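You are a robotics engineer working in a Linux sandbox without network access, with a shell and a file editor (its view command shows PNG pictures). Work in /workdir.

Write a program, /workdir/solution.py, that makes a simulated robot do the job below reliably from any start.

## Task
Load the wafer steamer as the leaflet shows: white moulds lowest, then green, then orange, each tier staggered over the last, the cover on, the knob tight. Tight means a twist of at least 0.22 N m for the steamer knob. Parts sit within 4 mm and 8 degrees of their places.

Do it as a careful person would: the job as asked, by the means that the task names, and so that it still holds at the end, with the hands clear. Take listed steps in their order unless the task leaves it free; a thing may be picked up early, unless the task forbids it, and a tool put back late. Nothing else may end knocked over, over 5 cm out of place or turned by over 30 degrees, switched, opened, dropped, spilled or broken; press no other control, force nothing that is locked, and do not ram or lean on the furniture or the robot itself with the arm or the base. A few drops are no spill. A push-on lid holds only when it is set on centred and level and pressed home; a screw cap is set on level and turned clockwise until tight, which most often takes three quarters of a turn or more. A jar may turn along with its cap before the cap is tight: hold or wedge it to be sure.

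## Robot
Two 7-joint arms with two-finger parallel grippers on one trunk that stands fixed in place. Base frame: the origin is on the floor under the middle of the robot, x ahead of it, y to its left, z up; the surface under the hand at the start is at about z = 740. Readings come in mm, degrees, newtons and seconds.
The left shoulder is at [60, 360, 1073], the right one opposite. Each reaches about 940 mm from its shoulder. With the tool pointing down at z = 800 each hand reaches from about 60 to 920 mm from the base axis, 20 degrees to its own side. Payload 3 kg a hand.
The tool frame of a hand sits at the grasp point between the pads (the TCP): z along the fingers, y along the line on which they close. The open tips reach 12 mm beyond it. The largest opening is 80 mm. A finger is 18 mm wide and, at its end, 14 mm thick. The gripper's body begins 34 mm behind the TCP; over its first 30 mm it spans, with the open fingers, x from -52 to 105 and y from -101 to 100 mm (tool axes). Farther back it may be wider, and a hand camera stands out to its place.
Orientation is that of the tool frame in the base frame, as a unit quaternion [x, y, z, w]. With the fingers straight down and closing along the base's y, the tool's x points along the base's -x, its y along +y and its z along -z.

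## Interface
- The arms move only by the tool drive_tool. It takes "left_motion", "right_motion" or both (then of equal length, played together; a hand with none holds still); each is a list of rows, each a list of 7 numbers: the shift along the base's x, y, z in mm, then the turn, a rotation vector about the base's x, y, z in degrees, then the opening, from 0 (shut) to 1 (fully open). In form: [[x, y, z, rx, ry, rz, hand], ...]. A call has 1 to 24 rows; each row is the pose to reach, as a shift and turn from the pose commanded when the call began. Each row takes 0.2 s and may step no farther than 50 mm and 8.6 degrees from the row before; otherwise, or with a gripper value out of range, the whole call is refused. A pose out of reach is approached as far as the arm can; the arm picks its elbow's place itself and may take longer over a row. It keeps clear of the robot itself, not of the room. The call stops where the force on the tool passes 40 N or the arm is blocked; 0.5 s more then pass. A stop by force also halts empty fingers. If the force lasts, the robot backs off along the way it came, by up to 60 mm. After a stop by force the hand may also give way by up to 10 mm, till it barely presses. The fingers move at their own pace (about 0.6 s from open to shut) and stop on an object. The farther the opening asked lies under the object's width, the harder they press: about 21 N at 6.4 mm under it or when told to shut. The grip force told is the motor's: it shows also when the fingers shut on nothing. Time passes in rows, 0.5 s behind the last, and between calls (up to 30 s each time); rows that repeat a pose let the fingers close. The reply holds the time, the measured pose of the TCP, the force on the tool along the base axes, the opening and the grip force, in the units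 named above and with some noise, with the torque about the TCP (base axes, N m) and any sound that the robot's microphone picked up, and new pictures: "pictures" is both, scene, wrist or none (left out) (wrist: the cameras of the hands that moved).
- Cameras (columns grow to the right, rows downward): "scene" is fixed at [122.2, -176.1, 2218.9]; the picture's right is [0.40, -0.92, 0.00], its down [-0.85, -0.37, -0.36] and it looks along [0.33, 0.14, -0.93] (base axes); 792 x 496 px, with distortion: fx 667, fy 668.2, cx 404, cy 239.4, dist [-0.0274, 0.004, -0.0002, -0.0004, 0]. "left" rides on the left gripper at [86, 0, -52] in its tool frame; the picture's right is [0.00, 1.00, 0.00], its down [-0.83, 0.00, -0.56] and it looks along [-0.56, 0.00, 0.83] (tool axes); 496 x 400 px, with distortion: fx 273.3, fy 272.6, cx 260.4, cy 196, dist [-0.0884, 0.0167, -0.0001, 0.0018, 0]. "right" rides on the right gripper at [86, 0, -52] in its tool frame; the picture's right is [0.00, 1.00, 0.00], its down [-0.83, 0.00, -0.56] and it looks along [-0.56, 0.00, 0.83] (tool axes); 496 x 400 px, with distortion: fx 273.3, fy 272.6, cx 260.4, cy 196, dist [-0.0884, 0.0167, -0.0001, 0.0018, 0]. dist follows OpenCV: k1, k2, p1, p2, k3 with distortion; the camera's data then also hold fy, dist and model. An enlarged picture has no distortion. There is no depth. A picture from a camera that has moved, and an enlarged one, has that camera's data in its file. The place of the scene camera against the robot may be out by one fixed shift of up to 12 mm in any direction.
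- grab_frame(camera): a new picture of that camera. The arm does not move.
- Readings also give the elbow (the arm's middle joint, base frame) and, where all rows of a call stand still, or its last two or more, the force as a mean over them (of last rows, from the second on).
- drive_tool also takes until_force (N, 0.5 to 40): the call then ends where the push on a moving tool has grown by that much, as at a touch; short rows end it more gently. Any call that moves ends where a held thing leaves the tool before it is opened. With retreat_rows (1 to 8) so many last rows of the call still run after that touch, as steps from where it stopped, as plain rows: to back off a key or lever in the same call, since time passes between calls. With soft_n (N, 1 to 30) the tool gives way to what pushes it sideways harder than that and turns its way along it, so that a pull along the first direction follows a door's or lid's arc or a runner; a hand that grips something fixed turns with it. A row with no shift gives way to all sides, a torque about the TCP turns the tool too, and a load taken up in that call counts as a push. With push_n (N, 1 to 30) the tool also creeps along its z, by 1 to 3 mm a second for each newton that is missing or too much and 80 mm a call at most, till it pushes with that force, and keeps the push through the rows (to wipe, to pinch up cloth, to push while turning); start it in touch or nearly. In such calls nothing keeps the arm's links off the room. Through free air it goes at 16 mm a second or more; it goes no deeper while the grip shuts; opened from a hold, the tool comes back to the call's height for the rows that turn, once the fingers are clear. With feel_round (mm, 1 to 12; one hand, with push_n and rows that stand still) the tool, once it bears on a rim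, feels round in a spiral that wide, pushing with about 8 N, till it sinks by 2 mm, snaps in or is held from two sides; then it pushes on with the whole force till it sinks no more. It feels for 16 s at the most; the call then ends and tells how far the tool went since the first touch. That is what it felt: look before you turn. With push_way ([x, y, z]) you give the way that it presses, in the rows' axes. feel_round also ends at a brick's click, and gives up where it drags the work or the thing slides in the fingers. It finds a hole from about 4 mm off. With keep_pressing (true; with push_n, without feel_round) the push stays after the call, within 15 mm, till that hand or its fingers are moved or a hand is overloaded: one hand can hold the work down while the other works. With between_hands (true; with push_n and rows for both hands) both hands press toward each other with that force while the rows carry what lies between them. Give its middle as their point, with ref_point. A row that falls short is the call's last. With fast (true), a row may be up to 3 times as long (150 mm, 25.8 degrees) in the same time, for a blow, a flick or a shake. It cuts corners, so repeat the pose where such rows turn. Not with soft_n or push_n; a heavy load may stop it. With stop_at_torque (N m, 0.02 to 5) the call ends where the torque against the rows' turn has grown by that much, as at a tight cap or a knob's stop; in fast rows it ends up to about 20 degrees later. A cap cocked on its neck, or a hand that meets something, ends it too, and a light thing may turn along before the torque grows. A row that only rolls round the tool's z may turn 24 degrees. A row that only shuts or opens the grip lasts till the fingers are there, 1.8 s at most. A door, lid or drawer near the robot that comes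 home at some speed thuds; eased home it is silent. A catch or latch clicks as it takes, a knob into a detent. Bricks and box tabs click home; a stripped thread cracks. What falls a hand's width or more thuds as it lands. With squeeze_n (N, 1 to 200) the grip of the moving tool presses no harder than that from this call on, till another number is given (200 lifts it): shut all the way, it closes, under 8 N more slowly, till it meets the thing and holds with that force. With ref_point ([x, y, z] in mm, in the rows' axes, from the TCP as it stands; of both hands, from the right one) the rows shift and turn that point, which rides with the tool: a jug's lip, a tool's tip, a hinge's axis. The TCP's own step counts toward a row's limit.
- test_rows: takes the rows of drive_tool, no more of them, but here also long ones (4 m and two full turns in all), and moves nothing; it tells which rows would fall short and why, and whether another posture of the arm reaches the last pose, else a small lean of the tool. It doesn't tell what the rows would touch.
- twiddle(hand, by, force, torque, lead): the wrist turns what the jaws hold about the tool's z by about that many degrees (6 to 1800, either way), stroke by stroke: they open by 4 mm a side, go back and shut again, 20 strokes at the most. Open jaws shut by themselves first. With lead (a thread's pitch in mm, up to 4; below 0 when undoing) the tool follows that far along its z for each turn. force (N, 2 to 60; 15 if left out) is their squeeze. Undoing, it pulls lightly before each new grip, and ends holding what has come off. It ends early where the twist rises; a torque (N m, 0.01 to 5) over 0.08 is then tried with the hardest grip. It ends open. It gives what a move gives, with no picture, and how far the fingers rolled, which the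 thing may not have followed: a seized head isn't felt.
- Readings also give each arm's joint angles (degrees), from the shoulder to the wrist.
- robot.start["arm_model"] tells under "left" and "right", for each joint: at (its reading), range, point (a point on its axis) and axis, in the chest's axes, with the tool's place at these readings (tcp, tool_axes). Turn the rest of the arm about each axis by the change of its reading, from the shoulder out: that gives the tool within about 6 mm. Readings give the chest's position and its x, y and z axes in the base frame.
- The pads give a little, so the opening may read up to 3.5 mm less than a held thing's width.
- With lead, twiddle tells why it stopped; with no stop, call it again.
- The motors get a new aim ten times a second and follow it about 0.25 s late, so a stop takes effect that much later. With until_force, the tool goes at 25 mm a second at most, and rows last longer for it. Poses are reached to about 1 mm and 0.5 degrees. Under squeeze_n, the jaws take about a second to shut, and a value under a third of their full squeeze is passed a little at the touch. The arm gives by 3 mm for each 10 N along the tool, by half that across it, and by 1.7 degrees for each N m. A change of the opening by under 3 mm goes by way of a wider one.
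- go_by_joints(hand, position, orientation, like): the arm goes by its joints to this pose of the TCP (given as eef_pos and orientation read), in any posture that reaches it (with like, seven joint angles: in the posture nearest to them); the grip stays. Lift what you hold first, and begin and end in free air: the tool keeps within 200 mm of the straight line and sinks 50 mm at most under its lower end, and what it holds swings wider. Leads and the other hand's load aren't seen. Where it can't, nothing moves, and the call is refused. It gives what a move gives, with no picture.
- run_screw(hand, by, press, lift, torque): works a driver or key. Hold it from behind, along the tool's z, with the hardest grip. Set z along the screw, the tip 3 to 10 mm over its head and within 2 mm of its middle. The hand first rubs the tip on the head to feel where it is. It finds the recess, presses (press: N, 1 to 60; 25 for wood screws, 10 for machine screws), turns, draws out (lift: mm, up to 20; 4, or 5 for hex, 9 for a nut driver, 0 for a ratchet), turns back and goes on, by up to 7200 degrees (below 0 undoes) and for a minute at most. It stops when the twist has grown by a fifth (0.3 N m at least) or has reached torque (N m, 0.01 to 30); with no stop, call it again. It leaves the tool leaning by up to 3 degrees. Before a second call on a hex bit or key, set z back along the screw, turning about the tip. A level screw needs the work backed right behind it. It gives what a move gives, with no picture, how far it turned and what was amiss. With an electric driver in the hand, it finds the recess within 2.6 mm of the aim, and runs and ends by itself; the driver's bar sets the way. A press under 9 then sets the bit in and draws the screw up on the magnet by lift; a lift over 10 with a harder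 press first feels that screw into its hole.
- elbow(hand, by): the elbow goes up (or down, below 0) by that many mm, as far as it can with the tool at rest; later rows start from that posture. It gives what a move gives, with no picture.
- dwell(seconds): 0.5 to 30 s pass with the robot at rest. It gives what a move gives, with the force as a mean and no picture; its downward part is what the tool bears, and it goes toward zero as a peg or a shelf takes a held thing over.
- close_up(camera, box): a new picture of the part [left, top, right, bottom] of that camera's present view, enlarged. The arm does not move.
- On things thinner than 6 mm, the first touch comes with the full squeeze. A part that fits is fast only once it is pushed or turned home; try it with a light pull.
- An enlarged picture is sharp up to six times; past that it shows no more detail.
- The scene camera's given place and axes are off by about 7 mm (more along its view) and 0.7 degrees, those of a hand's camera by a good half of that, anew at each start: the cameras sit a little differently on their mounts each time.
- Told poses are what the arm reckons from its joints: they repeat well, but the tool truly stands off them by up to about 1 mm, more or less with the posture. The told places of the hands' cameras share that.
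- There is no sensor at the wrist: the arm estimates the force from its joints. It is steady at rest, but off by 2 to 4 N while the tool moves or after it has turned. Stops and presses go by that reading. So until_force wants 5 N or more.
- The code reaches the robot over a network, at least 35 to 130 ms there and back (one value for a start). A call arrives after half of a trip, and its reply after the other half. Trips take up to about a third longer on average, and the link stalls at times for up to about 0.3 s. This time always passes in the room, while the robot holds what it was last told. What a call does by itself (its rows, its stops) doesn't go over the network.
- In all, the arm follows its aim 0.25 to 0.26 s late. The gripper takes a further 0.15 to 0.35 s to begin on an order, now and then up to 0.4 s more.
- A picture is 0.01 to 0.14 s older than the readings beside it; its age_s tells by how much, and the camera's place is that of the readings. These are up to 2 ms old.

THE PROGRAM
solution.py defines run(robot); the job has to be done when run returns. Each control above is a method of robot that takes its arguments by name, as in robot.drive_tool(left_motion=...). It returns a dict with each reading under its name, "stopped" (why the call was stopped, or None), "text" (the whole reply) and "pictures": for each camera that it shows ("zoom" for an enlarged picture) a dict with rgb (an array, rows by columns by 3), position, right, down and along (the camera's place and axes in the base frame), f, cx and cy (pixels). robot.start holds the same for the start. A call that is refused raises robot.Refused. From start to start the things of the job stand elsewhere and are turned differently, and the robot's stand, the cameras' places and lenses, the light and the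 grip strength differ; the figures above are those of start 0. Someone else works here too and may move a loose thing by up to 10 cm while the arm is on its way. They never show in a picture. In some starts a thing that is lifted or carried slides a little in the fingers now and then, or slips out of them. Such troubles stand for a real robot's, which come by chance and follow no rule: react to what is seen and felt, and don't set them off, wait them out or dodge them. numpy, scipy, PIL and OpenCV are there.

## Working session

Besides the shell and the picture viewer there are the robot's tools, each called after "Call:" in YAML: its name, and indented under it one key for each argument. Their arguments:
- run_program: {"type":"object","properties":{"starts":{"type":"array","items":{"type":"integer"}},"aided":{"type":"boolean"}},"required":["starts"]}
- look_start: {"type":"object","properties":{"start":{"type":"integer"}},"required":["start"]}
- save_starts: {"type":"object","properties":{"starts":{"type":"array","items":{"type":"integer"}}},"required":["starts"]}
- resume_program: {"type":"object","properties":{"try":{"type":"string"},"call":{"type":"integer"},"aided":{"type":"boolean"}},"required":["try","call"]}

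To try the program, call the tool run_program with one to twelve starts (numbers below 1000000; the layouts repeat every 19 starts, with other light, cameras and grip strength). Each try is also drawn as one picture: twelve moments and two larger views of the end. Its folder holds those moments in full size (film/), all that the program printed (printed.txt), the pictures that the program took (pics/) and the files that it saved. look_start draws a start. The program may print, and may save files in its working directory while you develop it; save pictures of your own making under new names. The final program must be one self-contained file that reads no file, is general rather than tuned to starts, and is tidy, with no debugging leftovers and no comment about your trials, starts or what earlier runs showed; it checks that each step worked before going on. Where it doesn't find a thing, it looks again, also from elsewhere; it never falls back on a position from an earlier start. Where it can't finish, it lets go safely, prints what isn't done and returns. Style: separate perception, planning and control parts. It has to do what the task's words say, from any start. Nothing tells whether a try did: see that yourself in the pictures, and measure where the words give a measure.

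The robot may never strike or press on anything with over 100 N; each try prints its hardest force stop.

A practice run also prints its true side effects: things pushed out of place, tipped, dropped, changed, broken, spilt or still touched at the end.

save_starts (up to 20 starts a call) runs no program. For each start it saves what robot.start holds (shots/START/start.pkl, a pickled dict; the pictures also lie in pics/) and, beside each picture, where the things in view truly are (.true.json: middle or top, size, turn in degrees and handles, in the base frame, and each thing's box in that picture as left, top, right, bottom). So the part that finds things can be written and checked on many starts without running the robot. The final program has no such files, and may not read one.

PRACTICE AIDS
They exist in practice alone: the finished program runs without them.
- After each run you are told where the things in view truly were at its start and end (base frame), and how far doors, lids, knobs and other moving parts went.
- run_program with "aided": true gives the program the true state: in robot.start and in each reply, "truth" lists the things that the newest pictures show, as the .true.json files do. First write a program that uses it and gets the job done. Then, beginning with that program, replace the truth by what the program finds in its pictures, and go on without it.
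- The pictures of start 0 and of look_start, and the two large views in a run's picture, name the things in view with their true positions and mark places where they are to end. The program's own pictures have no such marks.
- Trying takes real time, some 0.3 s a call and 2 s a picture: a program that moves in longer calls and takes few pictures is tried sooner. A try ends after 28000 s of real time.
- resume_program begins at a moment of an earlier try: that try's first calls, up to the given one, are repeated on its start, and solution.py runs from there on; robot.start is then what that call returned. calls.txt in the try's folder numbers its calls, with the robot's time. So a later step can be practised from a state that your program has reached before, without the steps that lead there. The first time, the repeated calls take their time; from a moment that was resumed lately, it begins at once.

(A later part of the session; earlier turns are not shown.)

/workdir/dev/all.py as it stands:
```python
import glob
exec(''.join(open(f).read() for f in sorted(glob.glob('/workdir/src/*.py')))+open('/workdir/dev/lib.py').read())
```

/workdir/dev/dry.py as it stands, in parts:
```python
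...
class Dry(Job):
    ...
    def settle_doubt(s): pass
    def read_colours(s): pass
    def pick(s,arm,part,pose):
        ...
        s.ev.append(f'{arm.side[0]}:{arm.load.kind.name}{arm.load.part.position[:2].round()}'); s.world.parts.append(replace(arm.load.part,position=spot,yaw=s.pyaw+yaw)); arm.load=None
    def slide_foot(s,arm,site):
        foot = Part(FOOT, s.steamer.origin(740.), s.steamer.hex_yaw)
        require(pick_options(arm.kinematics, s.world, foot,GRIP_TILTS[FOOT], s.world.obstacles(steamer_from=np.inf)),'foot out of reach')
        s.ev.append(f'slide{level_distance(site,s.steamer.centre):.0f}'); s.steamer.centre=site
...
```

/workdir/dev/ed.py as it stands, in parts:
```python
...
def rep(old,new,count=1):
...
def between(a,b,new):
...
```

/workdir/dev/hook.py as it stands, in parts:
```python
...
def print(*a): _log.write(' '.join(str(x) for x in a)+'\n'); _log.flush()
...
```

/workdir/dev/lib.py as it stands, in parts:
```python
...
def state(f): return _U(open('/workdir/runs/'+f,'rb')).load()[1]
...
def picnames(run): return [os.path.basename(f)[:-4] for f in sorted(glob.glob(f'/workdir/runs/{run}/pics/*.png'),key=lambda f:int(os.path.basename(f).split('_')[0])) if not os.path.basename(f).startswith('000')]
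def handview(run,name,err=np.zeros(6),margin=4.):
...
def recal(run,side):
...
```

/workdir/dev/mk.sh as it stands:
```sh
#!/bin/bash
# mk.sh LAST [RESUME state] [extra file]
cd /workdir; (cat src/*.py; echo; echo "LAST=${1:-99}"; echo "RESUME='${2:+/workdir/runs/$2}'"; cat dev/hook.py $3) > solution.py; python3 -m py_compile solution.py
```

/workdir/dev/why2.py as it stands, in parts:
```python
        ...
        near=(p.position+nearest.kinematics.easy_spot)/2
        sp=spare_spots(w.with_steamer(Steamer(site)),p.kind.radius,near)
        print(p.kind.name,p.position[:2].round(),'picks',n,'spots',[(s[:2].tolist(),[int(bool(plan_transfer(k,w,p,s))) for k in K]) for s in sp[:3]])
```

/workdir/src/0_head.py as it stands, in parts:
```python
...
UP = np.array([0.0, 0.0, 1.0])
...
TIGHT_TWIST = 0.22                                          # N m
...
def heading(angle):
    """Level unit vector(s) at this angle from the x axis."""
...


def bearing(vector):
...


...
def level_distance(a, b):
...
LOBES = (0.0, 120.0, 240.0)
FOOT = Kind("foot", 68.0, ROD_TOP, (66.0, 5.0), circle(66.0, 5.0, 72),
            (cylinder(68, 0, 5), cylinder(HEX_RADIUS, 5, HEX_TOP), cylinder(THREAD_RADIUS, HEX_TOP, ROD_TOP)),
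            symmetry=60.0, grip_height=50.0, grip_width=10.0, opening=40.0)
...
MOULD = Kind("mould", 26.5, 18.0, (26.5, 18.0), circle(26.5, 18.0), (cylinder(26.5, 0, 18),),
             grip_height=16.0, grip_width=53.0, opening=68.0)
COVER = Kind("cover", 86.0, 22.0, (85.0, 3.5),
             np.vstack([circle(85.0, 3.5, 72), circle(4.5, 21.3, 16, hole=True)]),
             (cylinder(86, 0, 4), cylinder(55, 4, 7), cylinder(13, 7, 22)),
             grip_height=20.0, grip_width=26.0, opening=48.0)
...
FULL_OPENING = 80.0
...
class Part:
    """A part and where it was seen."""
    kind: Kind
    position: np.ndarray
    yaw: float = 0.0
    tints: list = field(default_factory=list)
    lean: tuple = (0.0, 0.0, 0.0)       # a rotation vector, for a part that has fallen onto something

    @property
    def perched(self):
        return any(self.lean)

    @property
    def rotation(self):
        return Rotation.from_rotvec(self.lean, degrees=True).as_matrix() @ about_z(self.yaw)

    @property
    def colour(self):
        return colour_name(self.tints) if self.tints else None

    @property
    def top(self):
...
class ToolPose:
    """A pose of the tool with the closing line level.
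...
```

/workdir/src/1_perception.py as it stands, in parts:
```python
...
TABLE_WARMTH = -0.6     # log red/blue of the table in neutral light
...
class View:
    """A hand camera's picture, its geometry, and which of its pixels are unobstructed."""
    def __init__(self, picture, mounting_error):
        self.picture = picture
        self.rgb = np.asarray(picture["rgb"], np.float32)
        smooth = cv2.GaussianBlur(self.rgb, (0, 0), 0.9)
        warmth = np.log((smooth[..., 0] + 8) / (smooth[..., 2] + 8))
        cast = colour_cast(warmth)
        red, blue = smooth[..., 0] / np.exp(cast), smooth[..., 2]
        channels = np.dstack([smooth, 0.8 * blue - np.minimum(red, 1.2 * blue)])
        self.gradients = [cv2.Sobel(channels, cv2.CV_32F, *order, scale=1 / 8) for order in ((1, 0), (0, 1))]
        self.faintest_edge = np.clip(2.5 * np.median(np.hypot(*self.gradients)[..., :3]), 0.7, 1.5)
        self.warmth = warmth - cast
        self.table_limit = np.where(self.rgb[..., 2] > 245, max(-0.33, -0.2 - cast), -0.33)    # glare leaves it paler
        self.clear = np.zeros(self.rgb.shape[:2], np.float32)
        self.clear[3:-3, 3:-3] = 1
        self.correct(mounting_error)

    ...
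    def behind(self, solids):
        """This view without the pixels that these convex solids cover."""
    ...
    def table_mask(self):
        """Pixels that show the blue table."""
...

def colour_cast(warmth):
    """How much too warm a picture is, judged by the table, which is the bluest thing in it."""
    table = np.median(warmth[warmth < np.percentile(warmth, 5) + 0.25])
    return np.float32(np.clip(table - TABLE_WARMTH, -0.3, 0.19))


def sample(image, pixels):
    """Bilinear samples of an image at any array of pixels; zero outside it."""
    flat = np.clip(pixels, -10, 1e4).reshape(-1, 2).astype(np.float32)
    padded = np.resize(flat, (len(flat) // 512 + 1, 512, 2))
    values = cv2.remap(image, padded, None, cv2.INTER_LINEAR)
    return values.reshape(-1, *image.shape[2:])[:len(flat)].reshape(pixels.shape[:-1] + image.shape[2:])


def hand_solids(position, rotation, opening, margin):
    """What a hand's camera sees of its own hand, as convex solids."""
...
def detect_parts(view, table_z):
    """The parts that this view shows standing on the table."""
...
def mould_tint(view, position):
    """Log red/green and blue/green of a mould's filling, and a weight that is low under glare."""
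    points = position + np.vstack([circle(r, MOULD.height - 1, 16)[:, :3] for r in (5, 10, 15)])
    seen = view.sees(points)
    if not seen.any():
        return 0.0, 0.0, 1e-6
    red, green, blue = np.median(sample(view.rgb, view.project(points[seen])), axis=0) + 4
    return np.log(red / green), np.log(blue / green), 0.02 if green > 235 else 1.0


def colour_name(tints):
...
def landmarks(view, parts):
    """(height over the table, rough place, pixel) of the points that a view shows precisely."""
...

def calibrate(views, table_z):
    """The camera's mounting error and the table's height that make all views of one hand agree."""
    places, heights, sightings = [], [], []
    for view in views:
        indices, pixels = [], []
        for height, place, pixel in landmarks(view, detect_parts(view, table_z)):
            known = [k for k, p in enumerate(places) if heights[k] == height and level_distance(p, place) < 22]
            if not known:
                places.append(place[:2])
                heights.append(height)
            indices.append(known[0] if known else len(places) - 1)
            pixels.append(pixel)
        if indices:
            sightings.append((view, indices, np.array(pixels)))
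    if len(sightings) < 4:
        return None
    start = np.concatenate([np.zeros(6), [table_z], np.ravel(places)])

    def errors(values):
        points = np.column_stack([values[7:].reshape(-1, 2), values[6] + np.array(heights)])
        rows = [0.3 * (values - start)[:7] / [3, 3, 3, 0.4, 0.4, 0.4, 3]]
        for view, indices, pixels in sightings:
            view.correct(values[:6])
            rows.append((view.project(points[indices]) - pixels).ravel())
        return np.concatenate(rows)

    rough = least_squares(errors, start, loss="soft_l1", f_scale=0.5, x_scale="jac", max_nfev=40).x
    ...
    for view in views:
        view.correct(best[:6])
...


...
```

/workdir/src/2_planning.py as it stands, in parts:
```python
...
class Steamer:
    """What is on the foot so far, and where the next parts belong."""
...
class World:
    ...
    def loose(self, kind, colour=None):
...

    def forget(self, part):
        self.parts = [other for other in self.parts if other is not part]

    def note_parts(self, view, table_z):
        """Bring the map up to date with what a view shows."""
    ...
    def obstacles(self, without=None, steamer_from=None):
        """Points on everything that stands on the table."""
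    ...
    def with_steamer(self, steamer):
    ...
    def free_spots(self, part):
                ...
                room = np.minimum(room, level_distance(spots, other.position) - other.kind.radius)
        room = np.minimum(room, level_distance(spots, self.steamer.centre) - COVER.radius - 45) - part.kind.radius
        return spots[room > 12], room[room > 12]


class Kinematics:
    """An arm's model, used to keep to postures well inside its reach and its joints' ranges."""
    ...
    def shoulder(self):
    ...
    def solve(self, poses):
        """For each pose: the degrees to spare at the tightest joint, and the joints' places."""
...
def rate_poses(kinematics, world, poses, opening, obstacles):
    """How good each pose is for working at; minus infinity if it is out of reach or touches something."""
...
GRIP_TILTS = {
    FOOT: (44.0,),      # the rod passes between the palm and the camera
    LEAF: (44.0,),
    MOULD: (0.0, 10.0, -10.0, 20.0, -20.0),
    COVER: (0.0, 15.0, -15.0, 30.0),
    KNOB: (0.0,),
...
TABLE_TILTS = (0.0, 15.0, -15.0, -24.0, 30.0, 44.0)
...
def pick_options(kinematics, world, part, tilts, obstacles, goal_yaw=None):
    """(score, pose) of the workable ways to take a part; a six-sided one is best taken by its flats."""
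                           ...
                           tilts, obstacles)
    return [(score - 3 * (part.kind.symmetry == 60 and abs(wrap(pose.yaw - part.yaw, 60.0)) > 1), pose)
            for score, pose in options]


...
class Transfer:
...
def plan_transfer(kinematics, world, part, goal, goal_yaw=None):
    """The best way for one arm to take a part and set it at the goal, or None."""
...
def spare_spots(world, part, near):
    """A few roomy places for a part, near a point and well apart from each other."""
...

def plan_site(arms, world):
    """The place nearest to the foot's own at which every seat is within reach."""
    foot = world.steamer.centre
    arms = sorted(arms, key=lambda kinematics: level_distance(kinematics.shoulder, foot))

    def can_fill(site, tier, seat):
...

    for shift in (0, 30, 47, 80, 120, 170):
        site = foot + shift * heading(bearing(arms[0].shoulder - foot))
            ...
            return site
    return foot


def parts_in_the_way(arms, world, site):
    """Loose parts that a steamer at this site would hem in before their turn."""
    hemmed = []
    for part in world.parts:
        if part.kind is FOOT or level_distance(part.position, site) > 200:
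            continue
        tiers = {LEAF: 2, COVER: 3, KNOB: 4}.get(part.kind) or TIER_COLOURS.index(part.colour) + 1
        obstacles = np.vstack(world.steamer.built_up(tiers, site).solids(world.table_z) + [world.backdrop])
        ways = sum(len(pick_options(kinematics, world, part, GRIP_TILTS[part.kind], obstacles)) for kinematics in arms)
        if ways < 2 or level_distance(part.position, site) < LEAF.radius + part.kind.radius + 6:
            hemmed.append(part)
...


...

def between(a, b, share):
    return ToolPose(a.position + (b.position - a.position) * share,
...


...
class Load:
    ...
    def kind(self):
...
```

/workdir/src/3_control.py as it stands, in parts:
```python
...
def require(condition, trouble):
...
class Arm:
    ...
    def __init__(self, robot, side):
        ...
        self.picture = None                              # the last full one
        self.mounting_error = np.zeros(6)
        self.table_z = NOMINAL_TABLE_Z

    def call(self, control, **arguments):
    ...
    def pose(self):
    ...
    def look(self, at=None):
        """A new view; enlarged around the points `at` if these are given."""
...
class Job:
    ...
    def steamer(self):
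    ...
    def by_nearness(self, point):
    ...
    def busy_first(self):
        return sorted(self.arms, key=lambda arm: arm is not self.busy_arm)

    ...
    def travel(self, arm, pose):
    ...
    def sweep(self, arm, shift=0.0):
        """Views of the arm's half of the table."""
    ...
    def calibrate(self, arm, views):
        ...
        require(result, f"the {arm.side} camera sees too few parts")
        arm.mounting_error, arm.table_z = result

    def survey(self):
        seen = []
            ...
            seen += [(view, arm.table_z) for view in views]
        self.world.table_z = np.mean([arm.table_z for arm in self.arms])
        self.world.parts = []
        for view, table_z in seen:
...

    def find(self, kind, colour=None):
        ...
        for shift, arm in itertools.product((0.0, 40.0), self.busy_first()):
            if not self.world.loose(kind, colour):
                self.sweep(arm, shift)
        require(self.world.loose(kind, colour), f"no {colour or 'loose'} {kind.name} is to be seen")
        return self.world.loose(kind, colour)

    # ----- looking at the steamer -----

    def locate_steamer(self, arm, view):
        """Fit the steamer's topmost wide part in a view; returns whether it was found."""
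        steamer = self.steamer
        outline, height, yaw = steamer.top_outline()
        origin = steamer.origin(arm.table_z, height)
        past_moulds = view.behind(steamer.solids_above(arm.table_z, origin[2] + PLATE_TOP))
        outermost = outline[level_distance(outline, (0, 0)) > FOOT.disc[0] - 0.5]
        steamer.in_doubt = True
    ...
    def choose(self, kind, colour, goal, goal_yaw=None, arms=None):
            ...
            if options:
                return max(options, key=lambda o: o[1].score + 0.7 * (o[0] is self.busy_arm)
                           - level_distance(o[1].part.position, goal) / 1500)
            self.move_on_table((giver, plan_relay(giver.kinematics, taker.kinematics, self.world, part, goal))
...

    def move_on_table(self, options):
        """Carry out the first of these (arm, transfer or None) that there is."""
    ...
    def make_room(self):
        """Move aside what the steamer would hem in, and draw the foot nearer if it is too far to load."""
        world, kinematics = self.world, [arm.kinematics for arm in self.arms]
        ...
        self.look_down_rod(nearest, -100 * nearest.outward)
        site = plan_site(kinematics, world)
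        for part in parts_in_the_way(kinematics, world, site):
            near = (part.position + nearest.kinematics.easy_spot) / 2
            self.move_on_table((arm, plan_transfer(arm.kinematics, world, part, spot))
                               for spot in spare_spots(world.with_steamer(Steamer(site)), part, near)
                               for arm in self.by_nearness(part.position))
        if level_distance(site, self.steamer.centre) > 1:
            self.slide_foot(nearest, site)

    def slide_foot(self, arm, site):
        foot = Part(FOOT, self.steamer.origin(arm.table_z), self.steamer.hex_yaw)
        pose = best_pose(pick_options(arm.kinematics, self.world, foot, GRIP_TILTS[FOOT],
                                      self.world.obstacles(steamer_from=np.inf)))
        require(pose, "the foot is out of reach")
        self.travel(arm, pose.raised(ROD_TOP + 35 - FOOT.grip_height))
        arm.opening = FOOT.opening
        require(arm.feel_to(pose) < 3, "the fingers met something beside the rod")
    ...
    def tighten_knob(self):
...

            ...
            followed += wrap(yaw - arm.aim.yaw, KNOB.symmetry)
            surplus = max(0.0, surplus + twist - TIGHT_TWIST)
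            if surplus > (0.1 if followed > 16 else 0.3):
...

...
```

```bash
cd /workdir && python3 - <<'E'
exec(open('dev/ed.py').read())
rep('score - 3 * (part.kind.symmetry == 60','score - 5 * (part.kind.symmetry == 60')
rep('''        ways = sum(len(pick_options(kinematics, world, part, GRIP_TILTS[part.kind], obstacles)) for kinematics in arms)
''','''        ways = sum(score > 0 for kinematics in arms
                   for score, _ in pick_options(kinematics, world, part, GRIP_TILTS[part.kind], obstacles))
''')
rep('''def plan_site(arms, world):
    """The place nearest to the foot's own at which every seat is within reach."""
    foot = world.steamer.centre
    arms = sorted(arms, key=lambda kinematics: level_distance(kinematics.shoulder, foot))
''','''def can_take(arms, world, part):
    return any(pick_options(kinematics, world, part, TABLE_TILTS, world.obstacles(part)) for kinematics in arms)


def plan_site(arms, world):
    """The place nearest to the foot's own at which every seat is within reach and no part is shut in."""
    foot = world.steamer.centre
    arms = sorted(arms, key=lambda kinematics: level_distance(kinematics.shoulder, foot))
    shut_in = [part for part in world.neighbours(foot) if not can_take(arms, world, part)]

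    def frees(site, part):
        return (level_distance(site, part.position) > FOOT.radius + part.kind.radius + 10
                and can_take(arms, world.with_steamer(Steamer(site)), part))
''')
between('''    for shift in (0, 30, 47, 80, 120, 170):''','''    return foot

''','''    for shift, aside in itertools.product((0, 30, 47, 80, 120, 170), (0, 50, -50, 90, -90) if shut_in else (0,)):
        site = foot + shift * heading(bearing(arms[0].shoulder - foot) + aside)
        if (all(frees(site, part) for part in shut_in)
                and all(can_fill(site, *place) for place in itertools.product(range(2), range(len(LOBES))))):
            return site
''')
rep('''    for part in world.parts:
        if part.kind is FOOT or level_distance(part.position, site) > 200:
            continue
        tiers''','''    for part in world.neighbours(site):
        tiers''')
rep('''    def forget(self, part):''','''    def neighbours(self, site):
        return [p for p in self.parts if p.kind is not FOOT and level_distance(p.position, site) < 200]

    def forget(self, part):''')
between('''        site = plan_site(kinematics, world)
''','''    def slide_foot(''','''        site = plan_site(kinematics, world)
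        if level_distance(site, self.steamer.centre) > 1:
            for part in parts_in_the_way(kinematics, world, site):
                if can_take(kinematics, world, part):
                    self.clear_away(part, site)
            self.slide_foot(nearest, site)
        for part in parts_in_the_way(kinematics, world, site):
            self.clear_away(part, site)

    def clear_away(self, part, site):
        near = (part.position + self.by_nearness(site)[0].kinematics.easy_spot) / 2
        self.move_on_table((arm, plan_transfer(arm.kinematics, self.world, part, spot))
                           for spot in spare_spots(self.world.with_steamer(Steamer(site)), part, near)
                           for arm in self.by_nearness(part.position))

''')
rep('''"""Move aside what the steamer would hem in, and draw the foot nearer if it is too far to load."""''','''"""Move aside what the steamer would hem in, and shift the foot if it cannot be loaded where it is."""''')
E
time python3 dev/dry.py "[1,4,98]+[f[5:] for f in sorted(glob.glob('runs/0[23][36]*/state1.pkl'))]" v
```

```text
multiprocessing.pool.RemoteTraceback: 
"""
Traceback (most recent call last):
  File "<string>", line 1314, in call
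AttributeError: type object 'Rb' has no attribute 'drive_tool'

During handling of the above exception, another exception occurred:

Traceback (most recent call last):
  File "/workdir/dev/dry.py", line 54, in go
    try: a(*args)
         ~^^^^^^^
  File "/workdir/dev/dry.py", line 38, in add_mould
    arm,plan=s.choose(MOULD,TIER_COLOURS[t],s.steamer.seat(740.,t,k)); s.pick(arm,plan.part,plan.pick); arm.load=None; s.steamer.filled.add((t,k))
             ~~~~~~~~^^^^^^^^^^^^^^^^^^^^^^^^^^^^^^^^^^^^^^^^^^^^^^^^
  File "<string>", line 1645, in choose
  File "<string>", line 1575, in find
  File "<string>", line 1537, in sweep
  File "<string>", line 1522, in travel
  File "<string>", line 1515, in park
  File "<string>", line 1510, in follow_route
  File "<string>", line 1391, in move
  File "<string>", line 1364, in drive
  File "<string>", line 1315, in call
AttributeError: type object 'Rb' has no attribute 'Refused'
"""

The above exception was the direct cause of the following exception:

Traceback (most recent call last):
  File "/workdir/dev/dry.py", line 61, in <module>
    with Pool() as p: out=p.map(go,seeds,1)
                          ~~~~~^^^^^^^^^^^^
AttributeError: type object 'Rb' has no attribute 'Refused'

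real	1m55.978s
user	3m46.293s
sys	0m0.133s
```

```bash
cd /workdir && (python3 dev/dry.py "[1,4,98]+[f[5:] for f in sorted(glob.glob('runs/0[23][36]*/state1.pkl')) if 't68' not in f]" v > /tmp/dry.out 2>&1 &) ; cat > dev/glare.py <<'E'
exec(open('/workdir/dev/all.py').read())
rows=[]
for d in sorted(glob.glob('shots/*'),key=lambda d:int(d[6:])):
    s=pickle.load(open(d+'/start.pkl','rb'))
    for side in('left','right'):
        v=View(s['pictures'][side],np.zeros(6)); m=v.table_mask()>0
        t=np.median(v.rgb[m],axis=0) if m.any() else np.zeros(3)
        cols=[]
        v=v.behind(hand_solids(np.array(s[side+'_eef_pos']),Rotation.from_quat(s[side+'_orientation']).as_matrix(),80.,4.))
        for th in json.load(open(f'{d}/pics/000_{side}.true.json'))['things']:
            if 'sago' in th['name'] and 'white' not in th['name']:
                b=th['box']; x,y=(b[0]+b[2])//2,(b[1]+b[3])//2
                if 8<x<488 and 8<y<392 and v.clear[y,x]:
                    c=np.median(v.rgb[y-3:y+4,x-3:x+4].reshape(-1,3),axis=0); r,g,bl=c+4
                    n=colour_name([(np.log(r/g),np.log(bl/g),1)])
                    cols.append(th['name'][0]+('' if n[0]==th['name'][0] else '!'+n[0])+str(c.astype(int)))
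        rows.append((t[1],d[6:]+side[0],t.astype(int),round(m.mean(),2),cols))
rows.sort(key=lambda r:-r[0])
for r in rows[:14]: print(*r[1:4],*r[4][:4])
print([r[1] for r in rows if any('!' in c for c in r[4])])
E
python3 dev/glare.py
```

```text
Traceback (most recent call last):
  File "/workdir/dev/glare.py", line 12, in <module>
    b=th['box']; x,y=(b[0]+b[2])//2,(b[1]+b[3])//2
      ~~^^^^^^^
KeyError: 'box'
```

```bash
cd /workdir && sed -i "s/if 'sago' in th\['name'\] and/if 'box' in th and 'sago' in th['name'] and/" dev/glare.py && python3 dev/glare.py
```

```text
68r [202 254 255] 0.44 g!w[255 255 218] g!w[255 255 220] g!w[255 255 206] o!w[255 255 178]
3r [140 197 254] 0.5 g!w[248 255 211] g!w[237 255 190] g[187 255 148] o!w[255 255 156]
236l [102 143 189] 0.43 g[154 230 107] o[255 189  92] o[255 173  72]
216l [ 97 141 192] 0.55 g[172 249 143]
216r [ 95 134 179] 0.46 g[135 207 100] g[165 238 131] o[247 164  94]
195r [ 91 130 176] 0.55 g[172 238 143] g[167 244 131] g[138 209 105] o[205 121  57]
214r [ 93 130 175] 0.5 g[171 242 131] g[125 188  92] o[246 139  57]
0r [ 98 129 167] 0.54 g[159 220 105] g[156 216 102] g[146 206  93] o[255 163  79]
30r [ 97 128 169] 0.59 g[153 206 110] g[158 220 108] g[149 211  99] o[255 177  85]
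58l [ 89 128 178] 0.62 g[144 214 112] g[140 212 105]
198r [ 92 127 164] 0.64 g[138 204  90] g[148 209 103] g[136 199  89] o[240 170  94]
229l [ 91 127 164] 0.58 g[149 221 100]
39r [ 90 126 179] 0.51 g[150 222 120] g[145 220 113] g[113 176  86] o[254 159  72]
27l [ 90 125 166] 0.31
['68r', '3r', '105l']
```

```bash
cd /workdir && sleep 60; cat /tmp/dry.out; python3 - <<'E'
exec(open('dev/ed.py').read())
rep('''        cast = colour_cast(warmth)
''','''        table = warmth < np.percentile(warmth, 5) + 0.25        # the bluest thing in the picture
        cast = np.float32(np.clip(np.median(warmth[table]) - TABLE_WARMTH, -0.3, 0.19))
        self.dazzled = np.median(smooth[table, 1]) > 165        # too bright to tell the colours apart
''')
between('def colour_cast(warmth):','def sample(','')
rep('''    return np.log(red / green), np.log(blue / green), 0.02 if green > 235 else 1.0
''','''    return np.log(red / green), np.log(blue / green), 1e-4 if view.dazzled else 0.02 if green > 235 else 1.0
''')
rep('''    @property
    def top(self):''','''    @property
    def colour_in_doubt(self):
        return all(weight < 0.01 for _, _, weight in self.tints)

    @property
    def top(self):''')
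rep('''        self.mounting_error = np.zeros(6)
''','''        self.mounting_error = np.zeros(6)
        self.dazzled = False
''')
rep('''        arm.mounting_error, arm.table_z = result
''','''        arm.mounting_error, arm.table_z = result
        arm.dazzled = np.mean([view.dazzled for view in views]) > 0.5
''')
rep('''key=lambda arm: arm is not self.busy_arm)''','''key=lambda arm: (arm.dazzled, arm is not self.busy_arm))''')
rep('''o[1].score + 0.7 * (o[0] is self.busy_arm)
''','''o[1].score + 0.7 * (o[0] is self.busy_arm) - 3 * o[0].dazzled
''')
rep('''            if not self.world.loose(kind, colour):
                self.sweep(arm, shift)
        require(self.world.loose(kind, colour), f"no {colour or 'loose'} {kind.name} is to be seen")
        return self.world.loose(kind, colour)
''','''            if not self.world.loose(kind, colour):
                self.sweep(arm, shift)
            self.read_colours(shift)
        require(self.world.loose(kind, colour), f"no {colour or 'loose'} {kind.name} is to be seen")
        return self.world.loose(kind, colour)

    def read_colours(self, shift):
        """Show the moulds that only a dazzled camera has seen to the other one."""
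        for arm, part in itertools.product(self.arms, self.world.loose(MOULD)):
            if part.colour_in_doubt and not arm.dazzled:
                if pose := plan_glance(arm.kinematics, self.world, part.position, shift / 2):
                    self.travel(arm, pose)
                    self.world.note_parts(arm.look(), arm.table_z)
''')
rep('''def between(a, b, share):''','''def plan_glance(kinematics, world, target, turn):
    """A pose whose camera looks across the table toward a target that may be out of reach; or None."""
    way = bearing(target - kinematics.easy_spot)
    poses = [ToolPose(target - distance * heading(way) + 220 * UP, way + turn) for distance in range(120, 520, 40)]
    scores = rate_poses(kinematics, world, poses, FULL_OPENING, world.obstacles())
    return next((pose for pose, score in zip(poses, scores)
                 if np.isfinite(score) and pose.position[1] * np.sign(kinematics.shoulder[1]) > -230), None)


def between(a, b, share):''')
between('def calibrate(views, table_z):','''    start = np.concatenate([np.zeros(6), [table_z]''','''def calibrate(views, table_z):
    """The camera's mounting error and the table's height that make all views of one hand agree; or None.

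    Until the mounting is roughly known, the parts may seem to stand above or below the table.
    """
    rough = adjust_mounting(views, table_z, (0.0, -7.0, 7.0))
    return rough and adjust_mounting(views, rough[1], (0.0,))


def adjust_mounting(views, table_z, rises):
    places, heights, sightings = [], [], []
    for view in views:
        indices, pixels = [], []
        marks = max((landmarks(view, detect_parts(view, table_z + rise)) for rise in rises), key=len)
        for height, place, pixel in marks:
            known = [k for k, p in enumerate(places) if heights[k] == height and level_distance(p, place) < 27]
            if not known:
                places.append(place[:2])
                heights.append(height)
            indices.append(known[0] if known else len(places) - 1)
            pixels.append(pixel)
        if indices:
            sightings.append((view, indices, np.array(pixels)))
    if len(sightings) < 5:
        return None
''')
rep('''        self.world.table_z = np.mean([arm.table_z for arm in self.arms])
''','''        heights = [arm.table_z for arm in self.arms]
        require(np.ptp(heights) < 5, "the two cameras disagree about the table's height")
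        self.world.table_z = np.mean(heights)
''')
E
cat > dev/cal4.py <<'E'
import os
os.environ['OMP_NUM_THREADS']=os.environ['OPENBLAS_NUM_THREADS']='1'
exec(open('/workdir/dev/all.py').read())
from multiprocessing import Pool
cv2.setNumThreads(1)
def go(run):
    t=time.process_time(); out=run
    for side in('left','right'):
        r,v=recal(run,side); out+=f' {r[0].round(1)} {r[1]:.1f} d{sum(x.dazzled for x in v)}' if r else ' NONE'
    return out+f' {time.process_time()-t:.0f}s'
with Pool() as p:
    for o in p.imap(go,[os.path.basename(d) for a in sys.argv[1:] for d in sorted(glob.glob(f'runs/{a}*'))]): print(' '.join(o.split()),flush=True)
E
time python3 dev/cal4.py 033 019_start3 026_start2
```

```text
033_start14 [-1.9 1.1 2.2 -0.5 -0. 0.5] 738.9 d0 [-2.8 -0.6 -8.2 -0.2 0.3 -0.2] 739.6 d0 34s
033_start216 [ 1.6 -1.4 -1.1 0.4 0.2 -0. ] 738.9 d4 [-0.4 -1.7 7. 0.1 0.2 0.2] 739.6 d1 33s
033_start41 [ 1.6 -1.3 8.5 -0.2 0.2 -0. ] 738.7 d0 [ 0.7 1.4 -6.7 -0.2 0.4 -0.2] 740.2 d0 35s
033_start47 [ 0.1 5. -6.4 0.3 0.1 -0. ] 738.3 d0 [ 3.3 4.6 -1.2 -0. 0.3 -0.1] 740.0 d0 35s
033_start65 [ 1.3 -3.9 -4.8 -0.2 -0. -0.5] 738.8 d0 [-0.8 1. -3. -0.3 0.2 -0.2] 740.3 d0 37s
033_start68 [-1.8 4. -6.5 -0.2 -0.2 0.5] 738.7 d0 [-2.1 -0.2 -1.3 -0.3 -0.1 0. ] 738.8 d9 36s
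019_start3 [-1.1 -0.1 3.3 0.5 0.1 -0.2] 739.0 d0 [-1.3 1.6 3.6 -0.3 0.3 -0.4] 740.2 d9 38s
026_start22 [ 2.5 -0.8 -9.8 -0.3 -0.3 -0.2] 738.9 d0 [ 0. -2.1 -3.4 -0. -0.5 -0.1] 740.2 d0 39s
026_start23 [ 4.6 -3.4 -6.1 -0.2 0.2 0.4] 740.3 d0 [ 0.1 1.9 1.7 0.1 -0.1 -0.4] 741.3 d0 39s
026_start24 [ -3.9 2.6 -11.3 -0.3 0.2 -0.1] 739.0 d0 [ 5.4 -3.8 0.2 -0.1 -0.2 -0.1] 739.7 d0 37s
026_start27 [-1.4 -2.3 6.1 0.2 0.1 0.4] 738.7 d0 [ 0.5 -2.5 -0.3 0.1 0.3 0.4] 740.6 d0 37s
real	3m56.316s
user	6m1.002s
sys	0m39.569s
```

```bash
cd /workdir && cat /tmp/dry.out; python3 - <<'E'
exec(open('dev/ed.py').read())
rep('''            if not self.world.loose(kind, colour):
                self.sweep(arm, shift)
            self.read_colours(shift)
''','''            if colour:
                self.read_colours(shift)
            if self.world.loose(kind, colour):
                break
            self.sweep(arm, shift)
''')
rep('''1e-4 if view.dazzled else 0.02 if green > 235 else 1.0''','''0.02 ** (green > 235) * 0.001 ** view.dazzled''')
E
cat > dev/glare2.py <<'E'
exec(open('/workdir/dev/all.py').read())
for run,side in (('033_start216',0),('033_start216',1),('019_start3',1)):
    j=state(run+'/state1.pkl'); a=j.arms[side]; th=[t for c in('scene','left','right') for t in json.load(open(f'shots/{run[9:]}/pics/000_{c}.true.json'))['things'] if 'sago' in t['name']]
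    for n in [n for n in picnames(run)[:18] if a.side in n]:
        v=handview(run,n,a.mounting_error); t=np.median(v.rgb[v.warmth<np.percentile(v.warmth,5)+.25][:,1]); o=[]
        for p in detect_parts(v,a.table_z):
            if p.tints:
                q=min(th,key=lambda t:level_distance(t['centre'],p.position))
                if level_distance(q['centre'],p.position)<20: o.append(q['name'][0]+('' if q['name'][0]==p.colour[0] else '!'+p.colour[0]))
        print(run,n,t,*o)
E
python3 dev/glare2.py
```

```text
1 ok foot[707. 149.] spare2 14s l:knob[583. 258.] slide30 l:mould[847.  94.]
4 FAIL making room: a part or its place is out of reach foot[783.  48.] back980 [('foot', 783, 48), ('leaf', 722, -137), ('leaf', 653, 199), ('knob', 849, 165), ('orange', 651, -10)] []
98 ok foot[699. 126.] spare10 13s slide30 l:knob[856. 128.]
023_start2/state1.pkl ok foot[605. 153.] spare14 12s l:knob[460. 200.]
023_start6/state1.pkl ok foot[598.  44.] spare11 13s 
023_start7/state1.pkl ok foot[655. 110.] spare6 12s 
023_start8/state1.pkl ok foot[648. -49.] spare10 13s 
026_start22/state1.pkl ok foot[802. 140.] spare4 14s l:knob[684. 149.] slide30 l:mould[ 671. -254.] r:mould[ 825. -279.]
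026_start23/state1.pkl ok foot[665. 106.] spare16 11s 
026_start24/state1.pkl ok foot[550.  93.] spare14 12s l:knob[443. 137.]
026_start27/state1.pkl ok foot[649. -47.] spare10 12s 
026_start38/state1.pkl ok foot[682. -11.] spare5 13s 
026_start39/state1.pkl ok foot[587. -58.] spare1 13s r:knob[729. -93.]
033_start14/state1.pkl ok foot[736.  93.] spare7 10s l:knob[621.  58.]
033_start216/state1.pkl ok foot[654. 112.] spare6 11s 
033_start41/state1.pkl ok foot[802. 137.] spare4 21s l:knob[682. 145.] slide30 l:mould[ 668. -257.] r:mould[ 822. -282.]
033_start47/state1.pkl ok foot[761. 123.] spare5 28s l:knob[900. 154.] r:mould[ 916. -247.] l:mould[ 659. -275.]
033_start65/state1.pkl ok foot[652. -49.] spare10 19s 
1 of 18 fail; moves 16 slides [30, 30, 30, 30]
033_start216 028_left 157.0 w
033_start216 031_left 142.0
033_start216 033_left 139.0 g
033_start216 036_left 170.0 o g g w o
033_start216 039_left 168.0
033_start216 041_left 180.0 g w
033_start216 044_left 176.0 w
033_start216 046_left 163.0
033_start216 049_left 146.0 w g
033_start216 003_right 154.0 o o w w g
033_start216 006_right 144.0 o!w g
033_start216 009_right 109.0 o g g
033_start216 011_right 149.0 o o g g o w w w
033_start216 014_right 156.0 o g o w w
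033_start216 016_right 178.0 o!w g w o g
033_start216 019_right 150.0 o w g g w o
033_start216 021_right 153.0 o o w w g
033_start216 024_right 146.0 o g w g o
019_start3 003_right 208.0 o!g o!g w o!g
019_start3 006_right 202.0 o!g g w w o!g
019_start3 009_right 168.0 o o o g g w g w
019_start3 011_right 201.0 o o o g g w w w
019_start3 014_right 176.0 o o w w o
019_start3 016_right 188.0 o!w o!g o g g!w w
019_start3 019_right 177.0 o o o w g w
019_start3 021_right 172.0 o g w w
019_start3 024_right 188.0 o!w o!g o!w g w w g
```

```bash
cd /workdir && sed -i 's/smooth\[table, 1\]) > 165 /smooth[table, 1]) > 175 /' src/1_perception.py && cat > dev/ik2.py <<'E'
exec(open('/workdir/dev/all.py').read())
s=pickle.load(open('/workdir/shots/0/start.pkl','rb')); args=(s['arm_model']['left'],s['chest position'],s['chest axes'])
new=Kinematics(*args); G={'__name__':'__main__'}
exec(''.join(open(f).read() for f in sorted(glob.glob('/workdir/src_v033/*.py'))),G); old=G['Kinematics'](*args); old.low[3]=38
r=np.random.default_rng(0)
P=[ToolPose(np.array([r.uniform(400,920),r.uniform(-300,650),r.uniform(760,900)]),r.uniform(-210,130),r.choice(TABLE_TILTS)) for _ in range(6000)]
a,b=old.solve(P)[0],new.solve(P)[0]
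print('both',((a>0)&(b>0)).sum(),'old only',((a>0)&(b<=0)).sum(),'new only',((a<=0)&(b>0)).sum())
for k in np.flatnonzero((a>3)&(b<=0))[:12]: print('old',P[k].position.round(),round(P[k].yaw),P[k].tilt,a[k].round(),b[k].round())
for k in np.flatnonzero((b>3)&(a<=0))[:12]: print('new',P[k].position.round(),round(P[k].yaw),P[k].tilt,a[k].round(),b[k].round())
E
python3 dev/ik2.py; grep -c "" runs/033_start41/log.txt; grep -E "STEP|HOLD mould" runs/033_start41/log.txt | cut -c1-80 | awk '/STEP/{printf "\n%s ",$0} /HOLD/{printf "H"}'
```

```text
both 3126 old only 26 new only 91
old [585. 202. 792.] 54 -24.0 5.0 -1.0
old [529. 562. 761.] 124 -15.0 4.0 -4.0
old [701. 541. 857.] -179 15.0 3.0 -0.0
old [577. 551. 772.] 119 -15.0 5.0 -2.0
old [573. 337. 834.] 61 -24.0 4.0 -1.0
new [434. 493. 813.] -99 44.0 -11.0 10.0
new [898. 381. 897.] -15 -24.0 -51.0 22.0
new [856. 550. 767.] -143 15.0 -41.0 17.0
new [882.  96. 814.] -2 -24.0 -31.0 8.0
new [735. -98. 778.] -167 30.0 -50.0 21.0
new [872. 415. 829.] 77 -24.0 -31.0 9.0
new [ 712. -160.  811.] 82 30.0 -33.0 5.0
new [875. 269. 774.] -23 -24.0 -52.0 10.0
new [885. 517. 814.] -6 -15.0 -31.0 8.0
new [874. 236. 802.] -164 30.0 -56.0 10.0
new [ 634. -269.  811.] -200 30.0 -43.0 17.0
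new [851. 580. 835.] -140 30.0 -59.0 9.0
554

STEP 0 survey after call 0 real 0 cpu 0 
STEP 1 making room after call 38 real 120 cpu 30 
STEP 2 leaf 1 after call 66 real 180 cpu 33 
STEP 3 white mould 1 after call 86 real 228 cpu 36 HHH
STEP 4 white mould 2 after call 104 real 277 cpu 38 HHHHH
STEP 5 white mould 3 after call 136 real 367 cpu 46 HHH
STEP 6 leaf 2 after call 155 real 410 cpu 48 
STEP 7 green mould 1 after call 177 real 460 cpu 50 HHH
STEP 8 green mould 2 after call 195 real 499 cpu 53 HHH
STEP 9 green mould 3 after call 214 real 546 cpu 55 HHHHH
STEP 10 leaf 3 after call 247 real 633 cpu 61 
STEP 11 orange mould 1 after call 266 real 686 cpu 64 HHH
STEP 12 orange mould 2 after call 284 real 730 cpu 67 HHH
STEP 13 orange mould 3 after call 303 real 772 cpu 69 HHH
STEP 14 cover after call 321 real 815 cpu 71 
STEP 15 knob after call 340 real 860 cpu 75 
STEP 16 tightening after call 362 real 932 cpu 78 
```

```bash
cd /workdir && sed -i 's/,p.kind.radius,near)/,p,near)/' dev/why2.py && python3 dev/why2.py "[4]"; python3 - <<'E'
exec(open('dev/ed.py').read())
rep('surplus = max(0.0, surplus + twist - TIGHT_TWIST)','surplus = max(0.0, surplus + min(twist - TIGHT_TWIST, 0.25))')
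E
time CO=1 python3 dev/dry.py "range(100,170)"
```

```text
== 4 [783.  48. 740.] [740.  66. 740.]
leaf [653. 199.] picks [147, 47] spots [([980.0, 500.0], [0, 0]), ([1020.0, 460.0], [0, 0]), ([1060.0, 420.0], [0, 0])]
knob [849. 165.] picks [41, 0] spots [([620.0, 340.0], [1, 0]), ([780.0, 240.0], [1, 0]), ([840.0, 220.0], [1, 0])]multiprocessing.pool.RemoteTraceback: 
"""
Traceback (most recent call last):
  File "/workdir/dev/dry.py", line 54, in go
    try: a(*args)
         ~^^^^^^^
  File "/workdir/dev/dry.py", line 38, in add_mould
    arm,plan=s.choose(MOULD,TIER_COLOURS[t],s.steamer.seat(740.,t,k)); s.pick(arm,plan.part,plan.pick); arm.load=None; s.steamer.filled.add((t,k))
             ~~~~~~~~^^^^^^^^^^^^^^^^^^^^^^^^^^^^^^^^^^^^^^^^^^^^^^^^
  File "<string>", line 1678, in choose
  File "<string>", line 1597, in find
TypeError: Dry.read_colours() takes 1 positional argument but 2 were given
"""

The above exception was the direct cause of the following exception:

Traceback (most recent call last):
  File "/workdir/dev/dry.py", line 61, in <module>
    with Pool() as p: out=p.map(go,seeds,1)
                          ~~~~~^^^^^^^^^^^^
TypeError: Dry.read_colours() takes 1 positional argument but 2 were given

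real	1m38.303s
user	3m11.443s
sys	0m0.115s
```

```bash
cd /workdir && python3 - <<'E'
exec(open('dev/ed.py').read())
rep('''        room = np.minimum(room, level_distance(spots, self.steamer.centre) - COVER.radius - 45) - part.kind.radius
''','''        beside_steamer = level_distance(spots, self.steamer.centre) - COVER.radius - max(part.kind.radius, 68)
        room = np.minimum(room - part.kind.radius, beside_steamer)
''')
E
sed -i 's/def read_colours(s)/def read_colours(s,x)/' dev/dry.py; python3 dev/dry.py "[4]" v; time CO=1 python3 dev/dry.py "range(100,170)"
```

```text
4 ok foot[783.  48.] spare7 16s l:leaf[653. 199.] l:knob[849. 165.] slide47 r:mould[ 886. -144.] l:mould[915. 225.]
0 of 1 fail; moves 4 slides [47]
145 FAIL making room: a part or its place is out of reach foot[772.  -8.] back944 [('foot', 772, -8), ('leaf', 573, -20), ('knob', 698, -128), ('green', 780, 180)] []
1 of 70 fail; moves 79 slides [30, 30, 30, 30, 30, 30, 30, 30, 30, 30, 30, 30, 30, 30, 30, 30, 30, 30, 30, 30, 30, 30, 30, 30, 47, 47, 47, 47, 47, 47, 47, 47, 47, 47, 47, 47]
real	7m46.290s
user	14m57.732s
sys	0m0.149s
```

```bash
cd /workdir && dev/mk.sh 99
```

```text
(no output)
```

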